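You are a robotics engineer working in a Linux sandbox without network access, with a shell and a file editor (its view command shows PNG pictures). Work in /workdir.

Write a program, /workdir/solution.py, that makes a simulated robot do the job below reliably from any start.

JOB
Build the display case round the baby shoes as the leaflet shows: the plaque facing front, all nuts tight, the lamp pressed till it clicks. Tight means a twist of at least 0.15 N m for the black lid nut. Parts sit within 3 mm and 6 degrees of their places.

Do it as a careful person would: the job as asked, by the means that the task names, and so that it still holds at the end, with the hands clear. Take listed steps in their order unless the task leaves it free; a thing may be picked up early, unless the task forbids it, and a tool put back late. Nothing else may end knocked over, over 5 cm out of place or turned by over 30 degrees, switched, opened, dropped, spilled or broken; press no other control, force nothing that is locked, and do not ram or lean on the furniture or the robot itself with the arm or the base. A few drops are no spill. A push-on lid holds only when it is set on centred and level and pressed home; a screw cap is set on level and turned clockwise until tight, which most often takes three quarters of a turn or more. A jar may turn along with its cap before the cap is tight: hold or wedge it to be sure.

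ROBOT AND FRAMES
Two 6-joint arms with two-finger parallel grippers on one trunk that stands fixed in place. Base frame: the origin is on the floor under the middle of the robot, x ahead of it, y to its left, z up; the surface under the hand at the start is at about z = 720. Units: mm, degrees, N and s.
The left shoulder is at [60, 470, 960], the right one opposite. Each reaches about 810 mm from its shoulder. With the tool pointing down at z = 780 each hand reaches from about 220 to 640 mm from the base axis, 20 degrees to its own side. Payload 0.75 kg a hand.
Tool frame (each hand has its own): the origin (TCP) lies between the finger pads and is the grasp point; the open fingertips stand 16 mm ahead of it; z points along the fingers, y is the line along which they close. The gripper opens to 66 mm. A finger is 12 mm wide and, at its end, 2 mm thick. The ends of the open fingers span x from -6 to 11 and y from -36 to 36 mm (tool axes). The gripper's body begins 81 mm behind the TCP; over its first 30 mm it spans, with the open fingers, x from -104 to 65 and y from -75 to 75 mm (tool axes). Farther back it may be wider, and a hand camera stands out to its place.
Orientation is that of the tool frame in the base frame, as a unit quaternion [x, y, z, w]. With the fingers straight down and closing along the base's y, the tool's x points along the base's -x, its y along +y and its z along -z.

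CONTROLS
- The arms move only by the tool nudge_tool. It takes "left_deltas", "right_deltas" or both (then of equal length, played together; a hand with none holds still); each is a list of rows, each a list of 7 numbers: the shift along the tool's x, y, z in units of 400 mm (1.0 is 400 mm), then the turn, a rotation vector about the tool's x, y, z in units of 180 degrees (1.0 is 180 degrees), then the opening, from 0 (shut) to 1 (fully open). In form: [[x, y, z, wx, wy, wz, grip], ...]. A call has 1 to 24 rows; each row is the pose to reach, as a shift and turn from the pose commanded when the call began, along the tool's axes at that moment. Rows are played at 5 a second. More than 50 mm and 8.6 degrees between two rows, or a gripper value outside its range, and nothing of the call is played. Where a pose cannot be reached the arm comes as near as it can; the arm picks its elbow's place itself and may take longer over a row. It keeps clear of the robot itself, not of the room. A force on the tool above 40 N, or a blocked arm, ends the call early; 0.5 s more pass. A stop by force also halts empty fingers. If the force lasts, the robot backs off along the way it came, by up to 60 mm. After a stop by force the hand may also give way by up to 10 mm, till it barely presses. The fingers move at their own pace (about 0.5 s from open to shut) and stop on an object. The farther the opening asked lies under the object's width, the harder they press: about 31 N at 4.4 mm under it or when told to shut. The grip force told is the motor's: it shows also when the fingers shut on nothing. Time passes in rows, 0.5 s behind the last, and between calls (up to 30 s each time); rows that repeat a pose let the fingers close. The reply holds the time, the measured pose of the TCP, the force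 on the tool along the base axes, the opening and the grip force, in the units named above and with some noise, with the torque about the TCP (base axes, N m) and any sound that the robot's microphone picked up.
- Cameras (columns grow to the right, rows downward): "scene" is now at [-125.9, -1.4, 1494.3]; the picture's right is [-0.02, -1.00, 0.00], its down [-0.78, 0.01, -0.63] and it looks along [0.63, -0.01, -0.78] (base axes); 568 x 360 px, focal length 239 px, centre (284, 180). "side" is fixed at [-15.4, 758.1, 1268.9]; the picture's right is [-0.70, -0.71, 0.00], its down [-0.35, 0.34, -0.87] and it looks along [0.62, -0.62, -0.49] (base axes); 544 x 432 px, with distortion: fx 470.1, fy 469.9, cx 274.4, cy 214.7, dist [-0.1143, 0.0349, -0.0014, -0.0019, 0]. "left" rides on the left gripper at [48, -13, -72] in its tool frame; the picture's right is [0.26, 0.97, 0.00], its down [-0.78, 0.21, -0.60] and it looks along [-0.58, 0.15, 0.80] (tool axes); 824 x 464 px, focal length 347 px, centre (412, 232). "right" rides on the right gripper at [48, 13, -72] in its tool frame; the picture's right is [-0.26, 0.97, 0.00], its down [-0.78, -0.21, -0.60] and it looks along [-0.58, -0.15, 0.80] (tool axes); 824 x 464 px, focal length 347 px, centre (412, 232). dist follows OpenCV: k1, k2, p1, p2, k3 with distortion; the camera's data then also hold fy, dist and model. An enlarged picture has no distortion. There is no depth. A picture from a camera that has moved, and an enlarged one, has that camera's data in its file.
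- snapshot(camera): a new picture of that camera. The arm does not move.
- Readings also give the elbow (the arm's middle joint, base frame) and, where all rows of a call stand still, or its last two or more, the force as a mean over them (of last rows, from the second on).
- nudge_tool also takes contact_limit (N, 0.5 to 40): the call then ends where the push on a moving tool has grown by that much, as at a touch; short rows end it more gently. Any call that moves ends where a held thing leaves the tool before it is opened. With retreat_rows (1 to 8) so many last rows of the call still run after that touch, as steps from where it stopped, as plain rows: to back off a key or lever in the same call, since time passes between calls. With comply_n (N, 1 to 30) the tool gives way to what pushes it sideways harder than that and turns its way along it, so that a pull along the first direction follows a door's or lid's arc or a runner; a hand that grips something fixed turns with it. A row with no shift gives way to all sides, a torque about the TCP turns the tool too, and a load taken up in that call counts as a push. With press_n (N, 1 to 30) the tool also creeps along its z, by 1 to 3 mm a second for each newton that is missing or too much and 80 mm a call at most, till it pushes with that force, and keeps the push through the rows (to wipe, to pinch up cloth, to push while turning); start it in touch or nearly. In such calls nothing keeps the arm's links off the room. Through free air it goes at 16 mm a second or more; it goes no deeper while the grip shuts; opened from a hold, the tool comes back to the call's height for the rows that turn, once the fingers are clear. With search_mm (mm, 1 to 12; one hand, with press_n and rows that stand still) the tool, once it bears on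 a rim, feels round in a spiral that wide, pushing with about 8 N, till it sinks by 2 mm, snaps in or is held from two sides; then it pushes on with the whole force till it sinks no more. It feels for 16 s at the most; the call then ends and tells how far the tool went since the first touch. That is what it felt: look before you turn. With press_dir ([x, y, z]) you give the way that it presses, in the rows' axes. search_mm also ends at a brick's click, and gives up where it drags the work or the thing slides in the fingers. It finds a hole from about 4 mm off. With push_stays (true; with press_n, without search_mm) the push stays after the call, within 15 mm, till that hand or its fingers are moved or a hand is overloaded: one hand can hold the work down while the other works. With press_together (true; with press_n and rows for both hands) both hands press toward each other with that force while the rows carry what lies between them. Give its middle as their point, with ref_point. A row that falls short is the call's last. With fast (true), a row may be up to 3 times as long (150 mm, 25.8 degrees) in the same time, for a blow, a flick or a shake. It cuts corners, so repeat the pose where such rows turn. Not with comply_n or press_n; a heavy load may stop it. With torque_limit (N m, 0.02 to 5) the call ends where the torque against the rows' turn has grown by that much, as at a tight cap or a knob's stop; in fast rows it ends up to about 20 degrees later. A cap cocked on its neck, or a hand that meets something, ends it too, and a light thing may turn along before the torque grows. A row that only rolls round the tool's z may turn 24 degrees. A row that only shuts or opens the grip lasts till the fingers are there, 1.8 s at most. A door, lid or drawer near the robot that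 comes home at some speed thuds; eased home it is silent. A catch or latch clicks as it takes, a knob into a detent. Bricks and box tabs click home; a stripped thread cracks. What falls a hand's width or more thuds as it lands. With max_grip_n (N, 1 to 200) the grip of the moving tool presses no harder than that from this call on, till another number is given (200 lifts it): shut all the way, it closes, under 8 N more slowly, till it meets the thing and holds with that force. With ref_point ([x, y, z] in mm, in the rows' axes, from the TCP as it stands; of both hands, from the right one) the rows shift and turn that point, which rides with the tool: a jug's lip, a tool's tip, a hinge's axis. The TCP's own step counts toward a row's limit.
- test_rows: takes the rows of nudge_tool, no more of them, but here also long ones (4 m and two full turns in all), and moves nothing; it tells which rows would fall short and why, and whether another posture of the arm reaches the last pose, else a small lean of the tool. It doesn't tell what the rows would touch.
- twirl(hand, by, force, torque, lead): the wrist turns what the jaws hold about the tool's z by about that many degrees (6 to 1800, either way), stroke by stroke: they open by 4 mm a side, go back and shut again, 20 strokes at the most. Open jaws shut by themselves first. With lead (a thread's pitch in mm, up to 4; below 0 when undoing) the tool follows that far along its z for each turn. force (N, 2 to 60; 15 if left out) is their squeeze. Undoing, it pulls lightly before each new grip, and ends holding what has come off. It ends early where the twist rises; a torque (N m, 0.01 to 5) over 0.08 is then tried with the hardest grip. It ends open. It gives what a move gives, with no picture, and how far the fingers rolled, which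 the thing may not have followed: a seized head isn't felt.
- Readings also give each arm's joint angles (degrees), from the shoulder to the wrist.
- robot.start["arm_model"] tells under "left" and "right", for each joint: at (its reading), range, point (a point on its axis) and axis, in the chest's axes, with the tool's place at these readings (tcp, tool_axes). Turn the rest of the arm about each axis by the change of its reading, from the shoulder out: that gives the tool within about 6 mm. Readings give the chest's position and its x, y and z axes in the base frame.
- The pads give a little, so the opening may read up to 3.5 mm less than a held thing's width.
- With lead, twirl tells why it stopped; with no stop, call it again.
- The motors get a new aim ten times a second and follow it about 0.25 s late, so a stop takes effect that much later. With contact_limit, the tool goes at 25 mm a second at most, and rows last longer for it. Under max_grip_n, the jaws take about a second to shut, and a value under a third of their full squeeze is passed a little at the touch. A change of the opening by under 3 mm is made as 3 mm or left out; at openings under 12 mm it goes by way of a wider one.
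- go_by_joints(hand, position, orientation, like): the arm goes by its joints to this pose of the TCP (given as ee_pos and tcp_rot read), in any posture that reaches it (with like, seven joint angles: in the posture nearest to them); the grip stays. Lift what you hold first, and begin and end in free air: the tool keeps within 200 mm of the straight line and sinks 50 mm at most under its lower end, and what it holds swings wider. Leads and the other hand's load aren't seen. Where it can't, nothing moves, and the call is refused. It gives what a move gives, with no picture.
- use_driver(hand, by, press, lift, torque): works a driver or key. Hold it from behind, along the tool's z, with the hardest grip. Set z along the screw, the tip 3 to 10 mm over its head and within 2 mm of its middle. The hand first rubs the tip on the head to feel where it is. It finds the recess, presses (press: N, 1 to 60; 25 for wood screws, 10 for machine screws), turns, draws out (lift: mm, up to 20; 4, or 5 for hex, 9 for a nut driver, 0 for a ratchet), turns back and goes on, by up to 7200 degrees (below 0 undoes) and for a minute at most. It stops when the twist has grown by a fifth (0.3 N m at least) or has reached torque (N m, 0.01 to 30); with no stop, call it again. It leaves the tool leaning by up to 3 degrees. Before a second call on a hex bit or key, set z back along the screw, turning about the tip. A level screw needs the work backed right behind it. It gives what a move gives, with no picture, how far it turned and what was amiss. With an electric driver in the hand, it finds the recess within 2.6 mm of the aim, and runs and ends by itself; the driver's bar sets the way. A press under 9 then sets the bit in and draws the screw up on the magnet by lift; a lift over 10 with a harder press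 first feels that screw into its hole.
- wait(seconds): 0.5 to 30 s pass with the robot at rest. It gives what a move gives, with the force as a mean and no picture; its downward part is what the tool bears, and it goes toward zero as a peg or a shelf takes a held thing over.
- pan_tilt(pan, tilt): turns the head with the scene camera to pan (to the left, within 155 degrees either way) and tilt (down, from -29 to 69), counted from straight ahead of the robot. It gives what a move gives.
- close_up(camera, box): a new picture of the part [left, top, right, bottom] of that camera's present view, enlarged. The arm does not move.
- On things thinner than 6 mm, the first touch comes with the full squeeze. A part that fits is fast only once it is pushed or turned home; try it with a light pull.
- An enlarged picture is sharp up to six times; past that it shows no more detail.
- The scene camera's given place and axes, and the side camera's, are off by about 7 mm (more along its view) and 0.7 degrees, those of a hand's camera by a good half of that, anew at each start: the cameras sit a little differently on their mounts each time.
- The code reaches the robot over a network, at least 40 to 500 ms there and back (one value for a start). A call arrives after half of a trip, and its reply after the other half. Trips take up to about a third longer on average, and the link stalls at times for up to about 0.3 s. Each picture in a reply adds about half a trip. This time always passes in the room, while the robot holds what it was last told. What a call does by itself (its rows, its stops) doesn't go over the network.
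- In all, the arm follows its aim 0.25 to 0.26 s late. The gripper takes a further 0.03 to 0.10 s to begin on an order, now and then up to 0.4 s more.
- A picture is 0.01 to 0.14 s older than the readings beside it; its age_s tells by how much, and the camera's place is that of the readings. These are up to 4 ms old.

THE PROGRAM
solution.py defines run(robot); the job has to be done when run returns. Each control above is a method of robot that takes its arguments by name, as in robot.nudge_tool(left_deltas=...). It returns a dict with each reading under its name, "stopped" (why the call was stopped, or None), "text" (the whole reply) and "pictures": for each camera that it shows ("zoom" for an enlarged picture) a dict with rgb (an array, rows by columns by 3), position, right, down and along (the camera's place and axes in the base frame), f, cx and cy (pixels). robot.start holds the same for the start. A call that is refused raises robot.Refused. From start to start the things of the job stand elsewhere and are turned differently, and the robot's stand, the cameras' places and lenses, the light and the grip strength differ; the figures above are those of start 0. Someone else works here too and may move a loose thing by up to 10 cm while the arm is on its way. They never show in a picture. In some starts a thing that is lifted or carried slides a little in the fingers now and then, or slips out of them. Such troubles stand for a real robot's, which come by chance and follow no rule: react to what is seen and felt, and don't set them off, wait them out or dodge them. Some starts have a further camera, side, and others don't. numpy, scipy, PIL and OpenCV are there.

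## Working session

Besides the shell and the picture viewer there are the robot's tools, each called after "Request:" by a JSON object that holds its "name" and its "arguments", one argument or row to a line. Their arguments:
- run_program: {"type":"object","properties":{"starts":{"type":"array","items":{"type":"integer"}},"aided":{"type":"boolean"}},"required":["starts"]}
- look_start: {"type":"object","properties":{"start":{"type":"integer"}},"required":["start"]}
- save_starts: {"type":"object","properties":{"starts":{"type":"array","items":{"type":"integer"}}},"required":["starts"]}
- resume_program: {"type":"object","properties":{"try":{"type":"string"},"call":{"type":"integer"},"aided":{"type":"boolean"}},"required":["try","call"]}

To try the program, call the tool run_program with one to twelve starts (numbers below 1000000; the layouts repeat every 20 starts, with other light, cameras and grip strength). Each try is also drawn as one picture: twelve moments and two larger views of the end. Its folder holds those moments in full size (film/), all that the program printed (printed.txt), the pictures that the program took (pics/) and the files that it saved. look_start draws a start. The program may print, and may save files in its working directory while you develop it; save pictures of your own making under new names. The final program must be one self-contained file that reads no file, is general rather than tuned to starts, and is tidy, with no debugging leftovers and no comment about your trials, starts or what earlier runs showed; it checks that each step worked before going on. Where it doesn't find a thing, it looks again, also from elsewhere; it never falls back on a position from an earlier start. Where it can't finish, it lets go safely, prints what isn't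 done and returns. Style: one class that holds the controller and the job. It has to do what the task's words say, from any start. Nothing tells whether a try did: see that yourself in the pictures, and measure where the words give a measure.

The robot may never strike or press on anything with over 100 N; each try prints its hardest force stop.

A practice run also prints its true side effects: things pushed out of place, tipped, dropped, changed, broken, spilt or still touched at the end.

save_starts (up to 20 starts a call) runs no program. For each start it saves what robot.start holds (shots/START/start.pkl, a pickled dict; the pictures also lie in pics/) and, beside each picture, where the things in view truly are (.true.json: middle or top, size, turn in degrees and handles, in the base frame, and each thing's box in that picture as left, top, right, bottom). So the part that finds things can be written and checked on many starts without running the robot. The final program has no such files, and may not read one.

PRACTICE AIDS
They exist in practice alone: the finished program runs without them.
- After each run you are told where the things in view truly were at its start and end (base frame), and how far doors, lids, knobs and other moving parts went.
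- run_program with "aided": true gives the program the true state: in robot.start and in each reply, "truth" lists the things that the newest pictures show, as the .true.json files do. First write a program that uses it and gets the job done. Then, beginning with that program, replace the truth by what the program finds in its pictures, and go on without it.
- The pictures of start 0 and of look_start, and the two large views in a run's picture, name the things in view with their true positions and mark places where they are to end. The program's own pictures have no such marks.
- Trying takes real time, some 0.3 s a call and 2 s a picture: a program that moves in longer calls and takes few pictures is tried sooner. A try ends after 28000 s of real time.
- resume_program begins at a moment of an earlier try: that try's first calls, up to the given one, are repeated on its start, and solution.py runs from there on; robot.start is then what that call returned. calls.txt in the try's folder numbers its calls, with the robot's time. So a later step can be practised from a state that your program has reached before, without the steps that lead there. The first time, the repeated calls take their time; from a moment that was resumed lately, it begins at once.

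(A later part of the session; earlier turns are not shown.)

```bash
cd /workdir && cat src/f_filter.py
```

```text
# ---------------------------------------------------------------- the robot at work

class DisplayCase:
    """The controller and the job."""

    def __init__(self, robot):
        self.robot = robot
        self.nodes, self.doubt = [], np.zeros((0, 0))
        self.things, self.lost, self.stands, self.mirages = [], [], [], []
        self.base = self.mat = self.head = self.area = None
        self.clicks = 0
        self.arms = [self.new_arm('left', 1), self.new_arm('right', -1)]
        self.steps = leaflet_steps()

    def new_arm(self, name, side):
        arm = Record(name=name, side=side, shoulder=np.array([60.0, 470.0 * side, 960.0]), seats=[], joints=None, held=None,
                     command=None, in_step=False, opening=OPEN, trim=np.zeros((2, 6)), parked=False, watched=[], shunned=[])
        for link, errors in zip([frame(arm.shoulder)] + LINKS[1:], SEAT_ERRORS):
            arm.seats.append(self.admit(node(arm.seats[-1] if arm.seats else None, link), errors))
        arm.tool = self.admit(node(arm.seats[-1], shift()), POSTURE_ERROR)
        arm.grip = self.admit(node(arm.tool, frame(PAD)), np.zeros(6))
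        self.take_readings(arm, self.robot.start)
        view = as_view(self.robot.start['pictures'][name])
        mount = inverse(forward(arm.shoulder, arm.joints)) @ view.pose
        arm.camera = self.admit(node(arm.tool, mount, name=name, lens=view), [3, 3, 4, 0.4, 0.4, 0.4])
        return arm

    # ------------------------------------------------------------ the filter

    def admit(self, item, errors):
        """Takes a node into the filter, or starts it anew, with these standard errors."""
        if item.slot is None:
            item.slot = slice(len(self.doubt), len(self.doubt) + 6)
            self.nodes.append(item)
            self.doubt = np.pad(self.doubt, (0, 6))
        self.doubt[item.slot] = self.doubt[:, item.slot] = 0
        self.loosen(item, errors)
        return item

    def loosen(self, item, errors):
        self.doubt[item.slot, item.slot] += np.diag(np.square(errors))

    def slopes(self, camera, thing):
        """How the thing's pose, as the camera sees it, follows the errors of all nodes."""
        slopes, to_thing = np.zeros((6, len(self.doubt))), inverse(where(thing))
        for sign, end in ((1, thing), (-1, camera)):
            for item, pose in chain(end):
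                if item.slot is not None:
                    slopes[:, item.slot] += sign * carried_over(to_thing @ pose)
        return slopes

    def sight(self, view, thing, model=None):
        """Fits a thing to a picture, starting from what the filter expects."""
        sort, to_camera = thing.kind, inverse(where(view.camera))
        model = sort.model if model is None else model
        start, slopes = to_camera @ where(thing), self.slopes(view.camera, thing)
        roughness, ray = 0.35 / np.ptp(model[:, :3], axis=0).max(), inverse(start)[:3, 3]
        prior = slopes @ self.doubt @ slopes.T + np.diag([0.15] * 3 + [roughness / DEG] * 3) ** 2
        prior[:3, :3] += np.outer(ray, ray) * roughness ** 2
        if sort.pane and thing.parent is not None and abs(unit(ray)[1]) < 0.3:
            prior += np.diag([2.0, 0, 2.0, 0, 2.0, 0]) ** 2
        solids = np.vstack([self.obstacles(thing, opaque=True)]
                           + [self.arm_solids(arm, arm.camera is not view.camera) for arm in self.arms if thing.parent is not arm.tool])
        fit = fit_edges(view, model, start, prior, apply(to_camera, solids), sort.faint)
        fit.slopes, fit.prior, fit.good = slopes, prior, fit.match > sort.good and fit.support > 8
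        return fit

    def gain(self, fit):
        return self.doubt @ fit.slopes.T @ np.linalg.inv(fit.prior)

    def believe(self, fit):
        gain = self.gain(fit)
        change = gain @ fit.step
        self.doubt += np.diag((0.03 * change) ** 2) - gain @ (fit.prior - fit.doubt) @ gain.T
        self.doubt = (self.doubt + self.doubt.T) / 2
        for item in self.nodes:
            item.pose = nudged(item.pose, change[item.slot])

    def observe(self, view, thing, loose=None, errors=None, model=None):
        """Corrects the filter by a thing in a picture; tells whether it was there.

        The node loose may have shifted by about errors, which is believed only where it fits the picture clearly better.
        """
        fit = self.sight(view, thing, model)
        if loose is not None and fit.match < 0.8:
            before = self.doubt.copy()
            self.loosen(loose, errors)
            other = self.sight(view, thing, model)
            if other.good and other.match > fit.match + 0.12 and other.support > fit.support + 2:
                fit = other
            else:
                self.doubt = before
        if fit.good:
            self.believe(fit)
        return fit.good

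    # ------------------------------------------------------------ what stands in the room

    def obstacles(self, without=None, opaque=False):
        """The solids of all things but one; with opaque only those that can hide something."""
        solids = [NOTHING]
        for thing in self.things:
            if thing is not without and not (opaque and (thing.kind.clear or thing is self.mat)):
                solids.append(apply(where(thing), thing.kind.solids))
        if not opaque:
            solids += self.stands + [TABLE_TOP, TRUNK, apply(where(self.base), LEAFLET)]
        return np.vstack(solids)

    def arm_solids(self, arm, whole):
        solids = apply(where(arm.tool), hand_solids(arm.gap, -arm.side))
        forearm = apply(where(arm.seats[2]), block((70, 70, FOREARM + 60), low=-30))
        return np.vstack([solids, forearm]) if whole else solids[:4]

    def snapshot(self, camera, box=None):
        reply = self.robot.snapshot(camera=camera.name) if box is None else self.robot.close_up(camera=camera.name, box=box)
        view = as_view(reply['pictures'][camera.name if box is None else 'zoom'])
        view.camera = camera
        return view

    def close_up(self, camera, *things):
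        """A camera's enlarged picture of these things."""
        corners = np.vstack([apply(where(thing), thing.kind.solids) for thing in things]).reshape(-1, 3)
        pixels = project(camera.lens, apply(inverse(where(camera)), corners))
        size = np.array(camera.lens.image.shape[1::-1], float)
        tile = size * np.clip(np.max((np.ptp(pixels, axis=0) + 8) / size), 1 / 6, 1)
        corner = np.clip((pixels.min(0) + pixels.max(0) - tile) / 2, 0, size - tile)
        return self.snapshot(camera, np.r_[corner, corner + tile].tolist())

    def turn_head(self, pan):
        self.robot.pan_tilt(pan=pan, tilt=52)
        head = node(None, shift(), name='scene')
        head.lens = self.snapshot(head)
        head.pose = head.lens.pose
        self.head = self.admit(head, [7, 7, 10, 0.7, 0.7, 0.7])

    def overview(self):
        """A fine picture of the whole table from the head, with the arms out of the way."""
        for arm in self.arms:
            self.park(arm)
        whole = self.snapshot(self.head)
        size = np.array(whole.image.shape[1::-1], float)
        tile = size * whole.f / 1000
        corners = np.clip(pixels_of(whole, [[215, 640, TABLE], [215, -640, TABLE], [720, 0, TABLE + 90]]), 1, size - 1)
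        low, high = corners.min(0), corners.max(0)
        starts = [np.linspace(low[k], high[k] - tile[k], int(np.ceil((high[k] - low[k]) / tile[k]))) for k in (0, 1)]
        view = mosaic(whole, [self.snapshot(self.head, np.r_[corner, corner + tile].tolist()) for corner in itertools.product(*starts)])
        view.camera = self.head
        return view

    def placed(self, sort=None):
        return [spot for step in self.steps for spot in step if spot.thing is not None and (sort is None or spot.kind is sort)]

    def see_case(self, view):
        """Corrects the filter by the base and its posts; the head, which sees all of it, tells whether it has been pushed."""
        filled = {tuple(spot.seats[0, :2, 3]) for spot in self.placed()}
        model = np.vstack(BASE.body + [rows for middle, rows in BASE.hollows.items() if middle not in filled])
        if view.camera is self.head:
            return self.observe(view, self.base, self.base, [4, 4, 0, 0, 0, 2], model)
        return any([self.observe(view, self.base, model=model)] + [self.observe(view, spot.thing) for spot in self.placed(POST)])

    def check(self, view, things):
        """Corrects the filter by a picture; tells for each thing whether it was there."""
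        self.see_case(view)
        holders = {id(arm.held): arm for arm in self.arms}
        return np.array([self.observe(view, thing, holders[id(thing)].grip, [3, 0.3, 3, 1, 6, 1]) if id(thing) in holders
                         else self.observe(view, thing, thing if thing.parent is None else None, [4, 4, 1, 2, 2, 6])
                         for thing in things], bool)

    def look(self, arm, *things):
        return self.check(self.snapshot(arm.camera), things)

    def study(self, arm, *things):
        """Looks at things on or over the base with the watching hand, the head and the working hand."""
        seen = [self.check(self.close_up(other.camera, *other.watched), things) for other in self.arms if other.watched]
        return np.any(seen + [self.check(self.close_up(self.head, self.base, *things), things), self.look(arm, *things)], 0)

    # ------------------------------------------------------------ finding things

    def standing(self):
        solids = [apply(where(thing), thing.kind.solids) for thing in self.things if thing is not self.mat]
        return np.vstack(solids + [apply(where(self.base), LEAFLET)])

    def has_room(self, thing):
        """Whether a thing could stand there beside those that are known."""
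        return clearance(apply(where(thing), thing.kind.solids), self.standing()) > -1

    def stances(self, sort, pose, eye):
        """How a thing may truly stand that looks from the eye as if it stood upright on the mat at this pose."""
        half = sort.height / 2
        middle, mat = pose[:3, 3] + half * Z, where(self.mat)

        def at_height(height, turn):
            return frame(eye + (middle - eye) * (height - eye[2]) / (middle[2] - eye[2]), turn[:3, :3]) @ shift(z=-half)

        spot = apply(inverse(mat), middle)[:2]
        margins = MAT_SIZE / 2 - np.abs(spot)
        levels = [level for level, possible in ((MAT_HEIGHT, margins.min() > -8), (0, margins.min() < -4)) if possible]
        poses = [at_height(TABLE + level + sort.raised + half, pose @ spin(Z, turn))
                 for level in levels for turn in (range(0, 180, 12) if sort is LID else [0])]
        stances = [(pose, [5, 5, 0.4, 0.3, 0.3, 4]) for pose in poses]
        if sort.tumbles and -sort.width - 6 < margins.min() < 10:
            rim_axis = np.cross(Z, mat[:3, margins.argmin()]) * np.sign(spot[margins.argmin()])
            for lean, upright in itertools.product((20, 38), (pose, mat)):
                height = TABLE + sort.width / 2 * np.sin(lean * DEG) + half * np.cos(lean * DEG)
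                stances.append((at_height(height, spin(rim_axis, lean) @ upright), [4, 4, 2, 7, 7, 7]))
        return stances

    def candidates(self, view, sort, area, count):
        """Lists of poses, each with its errors, at which things of a kind may stand; the likelier lists come first."""
        period = {'lid': 0, 'plaque': 180}.get(sort.name, sort.period)
        stride = min(15.0, 2.4 * sort.grain / np.ptp(sort.mark[:, :2], axis=0).max() / DEG)
        base = where(self.base)
        square, every = (np.arange(0, max(period, 1), step) + yaw_of(base) for step in (90, stride))
        for yaws in [every] if len(every) < 8 else [square, every]:
            poses = likely_poses(view, sort.mark, sort.grain, area, TABLE + MAT_HEIGHT + sort.raised, yaws, count, self.standing())
            yield [stance for pose in poses for stance in self.stances(sort, pose, view.pose[:3, 3])]
        top = np.array([np.maximum(area[0], base[:2, 3] - [80, 115]), np.minimum(area[1], base[:2, 3] + [80, 115])])
        if sort.tumbles and np.all(top[1] - top[0] > 20):
            poses = likely_poses(view, sort.mark, sort.grain, top, base[2, 3] + ROOF * len(self.placed(LID)), every, count)
            yield [(pose, [5, 5, 1, 0.3, 0.3, 4]) for pose in poses]

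    def find(self, view, sort, area):
        """Looks in a picture for the lost things of a kind."""
        missing = [thing for thing in self.lost if thing.kind is sort]
        mirages = [point for name, point in self.mirages if name == sort.name and view.camera is self.head]
        view.pose = where(view.camera)

        def fitted(pose, errors):
            missing[0].pose = pose
            if self.has_room(missing[0]) and all(np.linalg.norm(pose[:3, 3] - point) > 6 for point in mirages):
                fit = self.sight(view, self.admit(missing[0], errors), sort.portrait)
                return fit if fit.match > 0.58 and fit.support > 12 else None
            return None

        for stances in self.candidates(view, sort, area, 2 * len(missing) + (4 if sort.width > 30 else 10)):
            fits = [(fit.match, nudged(pose, self.gain(fit)[missing[0].slot] @ fit.step), errors)
                    for pose, errors in stances if (fit := fitted(pose, errors))]
            for _, pose, errors in sorted(fits, key=lambda entry: -entry[0]):
                facing_away = sort is PLAQUE and (inverse(pose) @ where(self.head))[1, 3] > 0
                if fit := fitted(pose @ spin(Z, 180 * facing_away), errors):
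                    self.believe(fit)
                    thing = missing.pop(0)
                    self.lost = [other for other in self.lost if other is not thing]
                    self.things.append(thing)
                    self.stands.append(apply(where(thing), sort.stand_solids))
                    self.note('found', sort.name, self.on_base(thing)[:3, 3], view.camera.name, fit.match, fit.support)
                    if not missing:
                        return

    def find_lost(self, view, area):
        for sort, _ in KIT:
            if any(thing.kind is sort for thing in self.lost):
                self.find(view, sort, area)

    def lose(self, thing):
        """Strikes a thing from the known ones, so that it is searched for."""
        thing.parent, thing.pose = None, where(thing)
        thing.last, thing.sought = thing.pose[:2, 3], False
        self.things = [other for other in self.things if other is not thing]
        self.lost.append(thing)

    def search(self):
        """Looks for the lost things with the head, and then with the hands, outwards from where they were last."""
        view = self.overview()
        self.see_case(view)
        self.find_lost(view, self.area)
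        low, high = self.area
        points = [np.array([x, y]) for x in np.linspace(low[0] + 70, high[0] - 70, 3) for y in np.linspace(low[1] + 70, high[1] - 70, 7)]
        while self.lost and points:
            points.sort(key=lambda point: min(np.linalg.norm(point - thing.last) for thing in self.lost))
            point = points.pop(0)
            sights = np.c_[point + rectangle(120, 120), np.full(4, TABLE + 20)]
            stand = self.vantage(self.arms, sights, [Z])
            if stand is not None:
                self.make_way(stand.arm)
                stand.arm.opening = OPEN
                self.travel(stand.arm, stand.pose)
                view = self.snapshot(stand.arm.camera)
                self.see_case(view)
                self.find_lost(view, [np.maximum(point - 100, low), np.minimum(point + 100, high)])
        for thing in self.lost:
            thing.sought = True

    def find_base(self, view):
        self.base, fits = node(None, shift(), kind=BASE), []
        view.pose = where(view.camera)
        for pose in likely_poses(view, BASE.model, BASE.grain, [(250, -350), (700, 350)], TABLE + MAT_HEIGHT + BASE_HEIGHT,
                                 np.arange(0, 360, 6), 3):
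            self.base.pose = pose
            fits.append((self.sight(view, self.admit(self.base, [8, 8, 0.1, 0.03, 0.03, 4])), pose))
        fit, self.base.pose = max(fits, key=lambda entry: entry[0].match)
        if fit.good:
            self.believe(fit)
            self.things.append(self.base)
        else:
            self.base = None
        return fit.good

    def survey(self):
        """Finds the base, the mat and the parts that the head can see."""
        for pan in (0, 10, -10):
            self.turn_head(pan)
            view = self.overview()
            if self.find_base(view):
                break
        else:
            raise RuntimeError('the base is not in sight')
        self.mat = self.admit(node(None, where(self.base) @ shift(33.5, 0, -BASE_HEIGHT), kind=MAT), [6, 6, 0.1, 0.03, 0.03, 1])
        self.observe(view, self.mat)
        self.things.append(self.mat)
        corners = apply(where(self.mat), MAT.solids[0])[:, :2]
        self.area = np.array([np.maximum(corners.min(0) - [45, 110], [195, -680]), corners.max(0) + [40, 110]])
        for sort, count in KIT:
            for _ in range(count):
                self.lose(node(None, shift(self.area[0, 0]), kind=sort))
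        self.find_lost(view, self.area)
```

```bash
cd /workdir && cat src/g_motion.py src/h_plan.py
```

```text
    # ------------------------------------------------------------ moving an arm

    def take_readings(self, arm, reply):
        read = frame(reply[arm.name + '_ee_pos'], Rotation.from_quat(reply[arm.name + '_tcp_rot']).as_matrix())
        joints = backward(arm.shoulder, read)
        if arm.joints is not None:
            kept = np.exp(-np.linalg.norm(joints - arm.joints) / 40)
            arm.tool.pose = nudged(shift(), kept * step_between(shift(), arm.tool.pose))
            self.doubt[arm.tool.slot] *= kept
            self.doubt[:, arm.tool.slot] *= kept
            self.loosen(arm.tool, POSTURE_ERROR * np.sqrt(1 - kept ** 2))
        arm.joints, arm.gap, arm.reply = joints, reply[arm.name + '_finger_gap'], reply
        for seat, axis, angle in zip(arm.seats, JOINT_AXES, joints):
            seat.turn = spin(axis, angle)

    def joints_for(self, arm, pose):
        """The joint readings at which the tool truly has this pose."""
        joints = backward(arm.shoulder, pose)
        for _ in range(3):
            true = np.eye(4)
            for seat, axis, angle in zip(arm.seats, JOINT_AXES, joints):
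                true = true @ seat.pose @ spin(axis, angle)
            joints = backward(arm.shoulder, forward(arm.shoulder, joints) @ inverse(true @ arm.seats[6].pose @ arm.tool.pose) @ pose)
        return joints

    def aim_for(self, arm, joints, sense, push=0.0):
        """The pose to command so that the joints, coming in this sense, rest at these angles and the tool pushes down (N)."""
        trim = (arm.trim[0] * (1 - sense) + arm.trim[1] * (1 + sense)) / 2
        aim = joints - sag(joints) + sense * FRICTION_BAND - trim
        if push:
            tip = apply(where(arm.tool), PAD)
            levers = [np.cross(pose[:3, :3] @ axis, tip - pose[:3, 3])[2] for (_, pose), axis in zip(chain(arm.tool), JOINT_AXES)]
            aim -= push * np.array(levers) / 1000 / STIFFNESS
        return forward(arm.shoulder, aim)

    def send(self, arm, aims, **options):
        """Plays commanded poses as rows."""
        rows = [(step_between(arm.command, aim) / [400, 400, 400, 180, 180, 180]).tolist() + [arm.opening / OPEN] for aim in aims]
        reply = self.robot.nudge_tool(**{arm.name + '_deltas': rows}, **options)
        self.take_readings(arm, reply)
        arm.command, arm.parked = aims[-1], False
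        self.clicks += any(line.startswith('heard') and ('snap' in line or 'click' in line) for line in reply['text'].splitlines())
        if reply['stopped']:
            arm.command, arm.in_step = self.aim_for(arm, arm.joints, np.zeros(6)), False
        if arm.held is not None and arm.gap < least_gap(arm.held.kind):
            thing, arm.held = arm.held, None
            self.lose(thing)
            raise RuntimeError(f'the {thing.kind.name} slipped out of the fingers')
        return reply

    def follow(self, arm, poses, learn=True, **options):
        """Takes the tool through true poses, one for each row; in free air it learns from how far it ends off the last."""
        aims, joints = [arm.command], arm.joints
        for pose in poses:
            joints, before = self.joints_for(arm, pose), joints
            sense = np.clip((joints - before) / 0.04, -1, 1)
            last, step = aims[-1], step_between(aims[-1], self.aim_for(arm, joints, sense))
            pieces = int(max(np.linalg.norm(step[:3]) / 49, np.linalg.norm(step[3:]) / 8.4)) + 1
            aims += [nudged(last, step * (k + 1) / pieces) for k in range(pieces)]
        for first in range(1, len(aims), STROKE_ROWS + 1):
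            reply = self.send(arm, aims[first:first + STROKE_ROWS + 1], **options)
            if reply['stopped']:
                return reply
        if learn and arm.in_step:
            arm.trim += 0.6 * np.clip(arm.joints - joints, -1.5, 1.5) * np.array([3 - sense, 3 + sense]) / 4
        return reply

    def line(self, start, end, pace):
        """Poses along a straight line, slower towards its end."""
        step = step_between(start, end)
        count = int(max(np.linalg.norm(step[:3]) / pace, np.linalg.norm(step[3:]) / 7)) + 2
        shares = np.minimum(np.arange(1, count + 1) / (count - 0.7), 1)
        return [nudged(start, step * share) for share in shares]

    def move(self, arm, *goals, pace=30.0, **options):
        poses = [where(arm.tool)]
        for goal in goals:
            poses += self.line(poses[-1], goal, pace)
        return self.follow(arm, poses[1:], **options)

    def miss(self, arm, goal):
        return step_between(goal, where(arm.tool))

    def jump(self, arm, pose):
        """Goes by the joints, after which the commanded pose is known again."""
        aim = self.aim_for(arm, self.joints_for(arm, pose), np.zeros(6))
        self.take_readings(arm, self.robot.go_by_joints(hand=arm.name, position=aim[:3, 3].tolist(),
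                                                        orientation=Rotation.from_matrix(aim[:3, :3]).as_quat().tolist()))
        arm.command, arm.in_step = aim, True

    def set_opening(self, arm, opening, **options):
        arm.opening = float(np.clip(opening, 0, OPEN))
        return self.send(arm, [arm.command] * 2, **options)

    def load_solids(self, arm):
        """The gripper and what it holds, in the tool's frame."""
        load = NOTHING if arm.held is None else apply(arm.grip.pose @ arm.held.pose, arm.held.kind.solids)
        return np.vstack([hand_solids(max(arm.gap, arm.opening), -arm.side), load])

    def within_reach(self, arm, pose):
        """The pose, drawn towards the shoulder as far as it has to be."""
        wrist = wrist_of(pose) - where(arm.seats[0])[:3, 3]
        share = np.sqrt(max(REACH ** 2 - wrist[2] ** 2, 0)) / np.linalg.norm(wrist[:2])
        return shift(*(wrist[:2] * min(share - 1, 0))) @ pose

    def swing(self, arm, start, end):
        """Poses along a straight line, on which the tool turns the way that its joints allow."""
        first, last = backward(arm.shoulder, start), backward(arm.shoulder, end)
        turn = last - first
        angle = max(np.linalg.norm(step_between(start, end)[3:]), abs(turn[5] - turn[0]))
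        count = int(max(np.linalg.norm(end[:3, 3] - start[:3, 3]) / 36, angle / 7.5)) + 1
        return [self.within_reach(arm, frame(start[:3, 3] + (end[:3, 3] - start[:3, 3]) * share,
                                             forward(arm.shoulder, first + turn * share)[:3, :3]))
                for share in np.arange(1, count + 1) / count]

    def leaned(self, arm, poses):
        """Tool poses, leaned about the pads towards the shoulder as far as it takes to reach them, but by 10 degrees at most."""
        shoulder, pads = where(arm.seats[0])[:3, 3], poses[..., :3, 3] + poses[..., :3, :3] @ PAD
        out, up = wrist_of(poses) - shoulder, wrist_of(poses) - pads
        angles = np.clip((np.linalg.norm(out, axis=-1, keepdims=True) - REACH + 2) / 180, 0, 10 * DEG)
        turns, leaned = Rotation.from_rotvec(unit(np.cross(out, up)) * angles).as_matrix(), poses.copy()
        leaned[..., :3, :3] = turns @ poses[..., :3, :3]
        leaned[..., :3, 3] = pads - leaned[..., :3, :3] @ PAD
        return leaned

    def travel(self, arm, goal):
        """Goes to a pose in free air, over the things on the table where they are in the way."""
        solids, obstacles = self.load_solids(arm), self.obstacles(arm.held)
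        start, goal = where(arm.tool), self.within_reach(arm, goal)
        room = min(18, *(clearance(apply(pose, solids), obstacles, 25) - 1 for pose in (start, goal)))
        for rise in range(0, 220, 20):
            level = min(start[2, 3], goal[2, 3]) + rise
            ends = [self.within_reach(arm, shift(z=max(level - pose[2, 3], 0)) @ pose) for pose in (start, goal)]
            across = self.swing(arm, *ends)
            if all(clearance(apply(pose, solids), obstacles, 25) > max(room, 2) for pose in across):
                break
        poses = self.line(start, ends[0], 30) if ends[0][2, 3] > start[2, 3] + 1 else []
        if not arm.in_step:
            if poses:
                self.follow(arm, poses)
            self.jump(arm, ends[0])
            poses = []
        arm.trim *= 0.7
        reply = self.follow(arm, poses + across + self.line(ends[1], goal, 30))
        if reply['stopped']:
            raise RuntimeError(f'the {arm.name} arm was stopped on its way: {reply["stopped"]}')
        if arm.held is not None:
            self.loosen(arm.grip, [0.4, 0, 0.4, 0, 1, 0])

    def park(self, arm):
        pose = shift(300, 520 * arm.side, 1020) @ DOWN
        if self.base is None:
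            self.jump(arm, pose)
        elif not arm.parked:
            self.travel(arm, pose)
        arm.parked, arm.watched = True, []

    def other(self, arm):
        return self.arms[arm is self.arms[0]]

    def make_way(self, arm):
        """Parks the other arm, so that this one can work."""
        arm.watched = []
        self.park(self.other(arm))

    # ------------------------------------------------------------ choosing hand and grasp

    def strain(self, arm, poses):
        """What speaks against these tool poses: infinite out of the arm's range, more near its end or an earlier failure."""
        shoulder = where(arm.seats[0])[:3, 3]
        flat = poses.reshape(-1, 4, 4)
        joints, stretch = backward(shoulder, flat), np.linalg.norm(wrist_of(flat) - shoulder, axis=1)
        spare = np.minimum(joints - JOINT_RANGES[:, 0], JOINT_RANGES[:, 1] - joints).min(1)
        cost = np.clip((stretch - REACH + 30) / 30, 0, None) ** 2 * 0.6 + np.clip(1 - spare / 12, 0, None) + np.abs(joints[:, 5]) / 600
        for failed in arm.shunned:
            cost += 2.5 * ((np.linalg.norm(flat[:, :3, 3] - failed[:3, 3], axis=1) < 25)
                           & (np.sum(flat[:, :3, :3] * failed[:3, :3], (1, 2)) > 1 + 2 * np.cos(25 * DEG)))
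        return np.where((stretch < REACH) & (spare > 0), cost, np.inf).reshape(poses.shape[:-2])

    def crowding(self, arm, poses, opening, obstacles, own=NOTHING):
        """What speaks against the gripper at these poses; own is a thing that only the fingers may come near."""
        hand, fingers, body = hand_solids(opening, -arm.side), np.inf, np.inf
        for pose in poses:
            solids = apply(pose, hand)
            fingers = min(fingers, clearance(solids[:4], obstacles))
            body = min(body, clearance(solids[4:], np.vstack([obstacles, own])))
            if fingers < 0.8 or body < 4:
                return np.inf
        return max(0, 1 - fingers / 7) * 1.5 + (1 - body / 15)

    def taking(self, arm, thing):
        """The hand's ways to take a thing where it stands: the strain of each grasp, and a function for its crowding."""
        sort, obstacles, at = thing.kind, self.obstacles(thing), where(thing)
        grasps, costs = grasps_of(sort)
        picks, own = self.leaned(arm, at @ grasps) if sort.pane else at @ grasps, apply(at, sort.solids)
        leans = np.linalg.norm(picks[:, :3, 2] - (at @ grasps)[:, :3, 2], axis=1) / DEG

        @functools.cache
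        def crowding(index):
            poses = [picks[index], picks[index] @ shift(z=-35)]
            return min((self.crowding(arm, poses, opening, obstacles, own) + cost, opening)
                       for opening, cost in ((min(sort.width + 20, OPEN), 0), (sort.width + 11, 0.7)))

        return costs / 2 + leans + np.maximum(self.strain(arm, picks), self.strain(arm, shift(z=25) @ picks)), crowding

    def setting(self, arm, thing, spot):
        """The same for setting it down at a place, for each grasp and seat."""
        grasps, costs = grasps_of(thing.kind)
        sets, obstacles = (where(self.base) @ spot.seats) @ grasps[:, None], self.obstacles(thing)

        def crowding(index, seat):
            return self.crowding(arm, [sets[index, seat], sets[index, seat] @ shift(z=-30)], thing.kind.width + 6, obstacles)

        return costs[:, None] / 2 + np.maximum(self.strain(arm, sets), self.strain(arm, shift(z=spot.depth + 12) @ sets)), crowding

    def direct_plan(self, arm, thing, spot, limit):
        """The best way for one hand to bring a thing to a place, if it costs less than limit."""
        (take, at_take), (put, at_put), best = self.taking(arm, thing), self.setting(arm, thing, spot), None
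        total = take[:, None] + put
        for index, seat in zip(*np.unravel_index(np.argsort(total, axis=None)[:600], total.shape)):
            if total[index, seat] >= limit:
                break
            cost = total[index, seat] + at_take(index)[0]
            cost += at_put(index, seat) if cost < limit else 0
            if cost < limit:
                limit, best = cost, Record(cost=cost, thing=thing, arm=arm, grasp=grasps_of(thing.kind)[0][index],
                                           opening=at_take(index)[1], spot=spot, seat=spot.seats[seat], passing=None)
        return best

    def passing_plan(self, giver, taker, thing, spot, limit):
        """The best way to take a thing with one hand and pass it to the other."""
        (take, at_take), (put, at_put) = self.taking(giver, thing), self.setting(taker, thing, spot)
        grasps, width = grasps_of(thing.kind)[0], thing.kind.width
        if min(take) + put.min() + 2 >= limit:
            return None
        take = np.array([cost + at_take(index)[0] if cost < limit else np.inf for index, cost in enumerate(take)])
        for index, seat in np.argwhere(put < limit):
            put[index, seat] += at_put(index, seat)
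        bodies = grasps[:, :3, 3] - 110 * grasps[:, :3, 2]
        total = np.where(np.linalg.norm(bodies[:, None] - bodies, axis=2) > 125, take[:, None] + put.min(1) + 2, np.inf)
        middle = frame(-np.mean(thing.kind.holds, 0))
        meetings = np.array([shift(x, y, 905) @ spin(Z, yaw) @ spin(Y, pitch) @ middle for x in (330, 380) for y in (-70, 0, 70)
                             for yaw in (-110, -90, -70, 70, 90, 110) for pitch in (-20, 0, 20)])
        for first, second in zip(*np.unravel_index(np.argsort(total, axis=None)[:6000], total.shape)):
            if total[first, second] >= limit:
                break
            giving, taking = ([apply(grasps[index] @ shift(z=-back), hand_solids(min(width + 20, OPEN), -arm.side)) for back in (0, 40)]
                              for index, arm in ((first, giver), (second, taker)))
            if clearance(giving[0], np.vstack(taking)) > 12 and clearance(giving[1], taking[0]) > 12:
                strain = sum(self.strain(arm, meetings @ grasps[index] @ shift(z=-back))
                             for index, arm in ((first, giver), (second, taker)) for back in (0, 60))
                strain += np.abs(meetings[:, 2, 0])
                if np.isfinite(strain.min()):
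                    passing = Record(arm=taker, grasp=grasps[second], meeting=meetings[strain.argmin()])
                    return Record(cost=total[first, second], thing=thing, arm=giver, grasp=grasps[first], opening=at_take(first)[1],
                                  spot=spot, seat=spot.seats[put[second].argmin()], passing=passing)
        return None

    def free_spots(self, thing):
        """Level places with room for a thing and the fingers: on the mat, and on the lid once that is on."""
        length, width, _ = np.ptp(thing.kind.solids, axis=(0, 1))
        room, obstacles = block((length + 48, width + 48, 10), low=3), self.obstacles(thing)
        poses = [where(self.mat) @ shift(x, y) @ spin(Z, -90) for x in range(-120, 121, 24) for y in range(-384, 385, 24)]
        poses += [where(self.base) @ shift(x, y, ROOF) for x in (-22, 22) for y in (-62, 62) if self.placed(LID)]
        return [pose for pose in poses if clearance(apply(pose, room), obstacles) > 0]

    def resting_place(self, sort, pose, *mouths):
        pose = inverse(where(self.base)) @ pose
        return place(sort, *pose[:3, 3], yaw_of(pose), *mouths)

    def relay_plan(self, giver, taker, thing, spot, limit):
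        """The best way to set a thing down where the other hand can fetch it."""
        if self.taking(giver, thing)[0].min() + self.setting(taker, thing, spot)[0].min() + 2.5 >= limit:
            return None
        poses = sorted(self.free_spots(thing), key=lambda pose: max(np.linalg.norm(pose[:3, 3] - arm.shoulder) for arm in self.arms))
        home, best = thing.pose, None
        for pose, yaw in itertools.product(poses[:3] + poses[4:9:2], range(0, thing.kind.period or 1, 30)):
            thing.pose = pose @ spin(Z, yaw)
            onward = self.direct_plan(taker, thing, spot, limit - 2.5)
            thing.pose = home
            if onward is not None:
                first = self.direct_plan(giver, thing, self.resting_place(thing.kind, pose @ spin(Z, yaw)), limit - 2.5 - onward.cost)
                if first is not None:
                    first.cost += 2.5 + onward.cost
                    limit, best = first.cost, first
        return best

    def plan(self, things, spot):
        """The best way to get one of these things to a place, or None."""
        best = None
        for planner, hands in ((self.direct_plan, 1), (self.relay_plan if spot.kind.tumbles else self.passing_plan, 2)):
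            for thing, arms in itertools.product(things, itertools.permutations(self.arms, hands)):
                best = planner(*arms, thing, spot, 25.0 if best is None else best.cost) or best
        return best

    def turning_plan(self, spot):
        """The hand, and its grasps round a nut from first to last, for a long clockwise stroke with little tilt."""
        at, obstacles, best = where(self.base) @ spot.seats[0], self.obstacles(spot.thing), None
        for tilt, arm in itertools.product(sorted(range(-50, 51, 5), key=abs), self.arms):
            if best is not None and best.worth > 7.5 * STROKE_ROWS - 1.5 * abs(tilt):
                break
            grasps = np.array([grasp_at((0, 0, 8.5), turn, tilt) for turn in np.arange(0, -360, -7.5)])
            poses = at @ grasps
            costs = np.maximum(self.strain(arm, poses), self.strain(arm, shift(z=20) @ poses))
            for index in np.flatnonzero(np.isfinite(costs)):
                costs[index] += self.crowding(arm, [poses[index]], NUT.width + 12, obstacles)
            rolls = backward(arm.shoulder, poses)[:, 5]
            for first in np.flatnonzero(np.isfinite(costs)):
                run = (first + np.arange(STROKE_ROWS + 1)) % len(poses)
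                run = run[np.cumprod(np.isfinite(costs[run]) & (np.abs(np.diff(rolls[run], prepend=rolls[first])) < 30)) > 0]
                worth = 7.5 * (len(run) - 1) - 1.5 * abs(tilt) - 10 * costs[run].mean()
                if len(run) > 3 and (best is None or worth > best.worth):
                    best = Record(worth=worth, arm=arm, grasps=grasps[run])
        return best

    def vantage(self, arms, points, sides, worker=None):
        """The hand and pose from which these points are best seen, as nearly as may be from one of these sides, or None.

        It keeps away from the arm worker and from the room under it.
        """
        obstacles, best, limit = self.obstacles(), None, 12.0
        busy = NOTHING if worker is None else self.arm_solids(worker, True)
        screens = np.vstack([self.obstacles(worker and worker.held, opaque=True), busy])
        busy = np.vstack([busy - depth * Z for depth in (0, 55, 110)])
        options = np.array(list(itertools.product(range(0, 360, 15), range(-15, 61, 15), (230, 290, 350))))
        for arm in arms:
            lens, ray = arm.camera.pose[:3, 3], arm.camera.pose[:3, :3] @ unit([0, -0.3, 1])
            poses = np.array([frame(points.mean(0)) @ spin(Z, yaw) @ spin(Y, -tilt) @ DOWN @ frame(-lens - distance * ray)
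                              for yaw, tilt, distance in options])
            costs = self.strain(arm, poses) + options[:, 2] / 200 + 6 * (1 + np.min(poses[:, :3, :3] @ ray @ unit(sides).T, 1))
            if worker is not None:
                costs[(wrist_of(poses)[:, 1] - wrist_of(where(worker.tool))[1]) * arm.side < 80] = np.inf
            for index in np.argsort(costs):
                if costs[index] >= limit:
                    break
                hand, eye = apply(poses[index], hand_solids(OPEN, -arm.side)), apply(poses[index], lens)
                cost = costs[index] + 4 * hidden(points - eye, screens - eye).mean()
                if cost < limit and clearance(hand, obstacles, 30) >= 30 and clearance(hand, busy, 45) >= 45:
                    limit, best = cost, Record(arm=arm, pose=poses[index])
        return best
```

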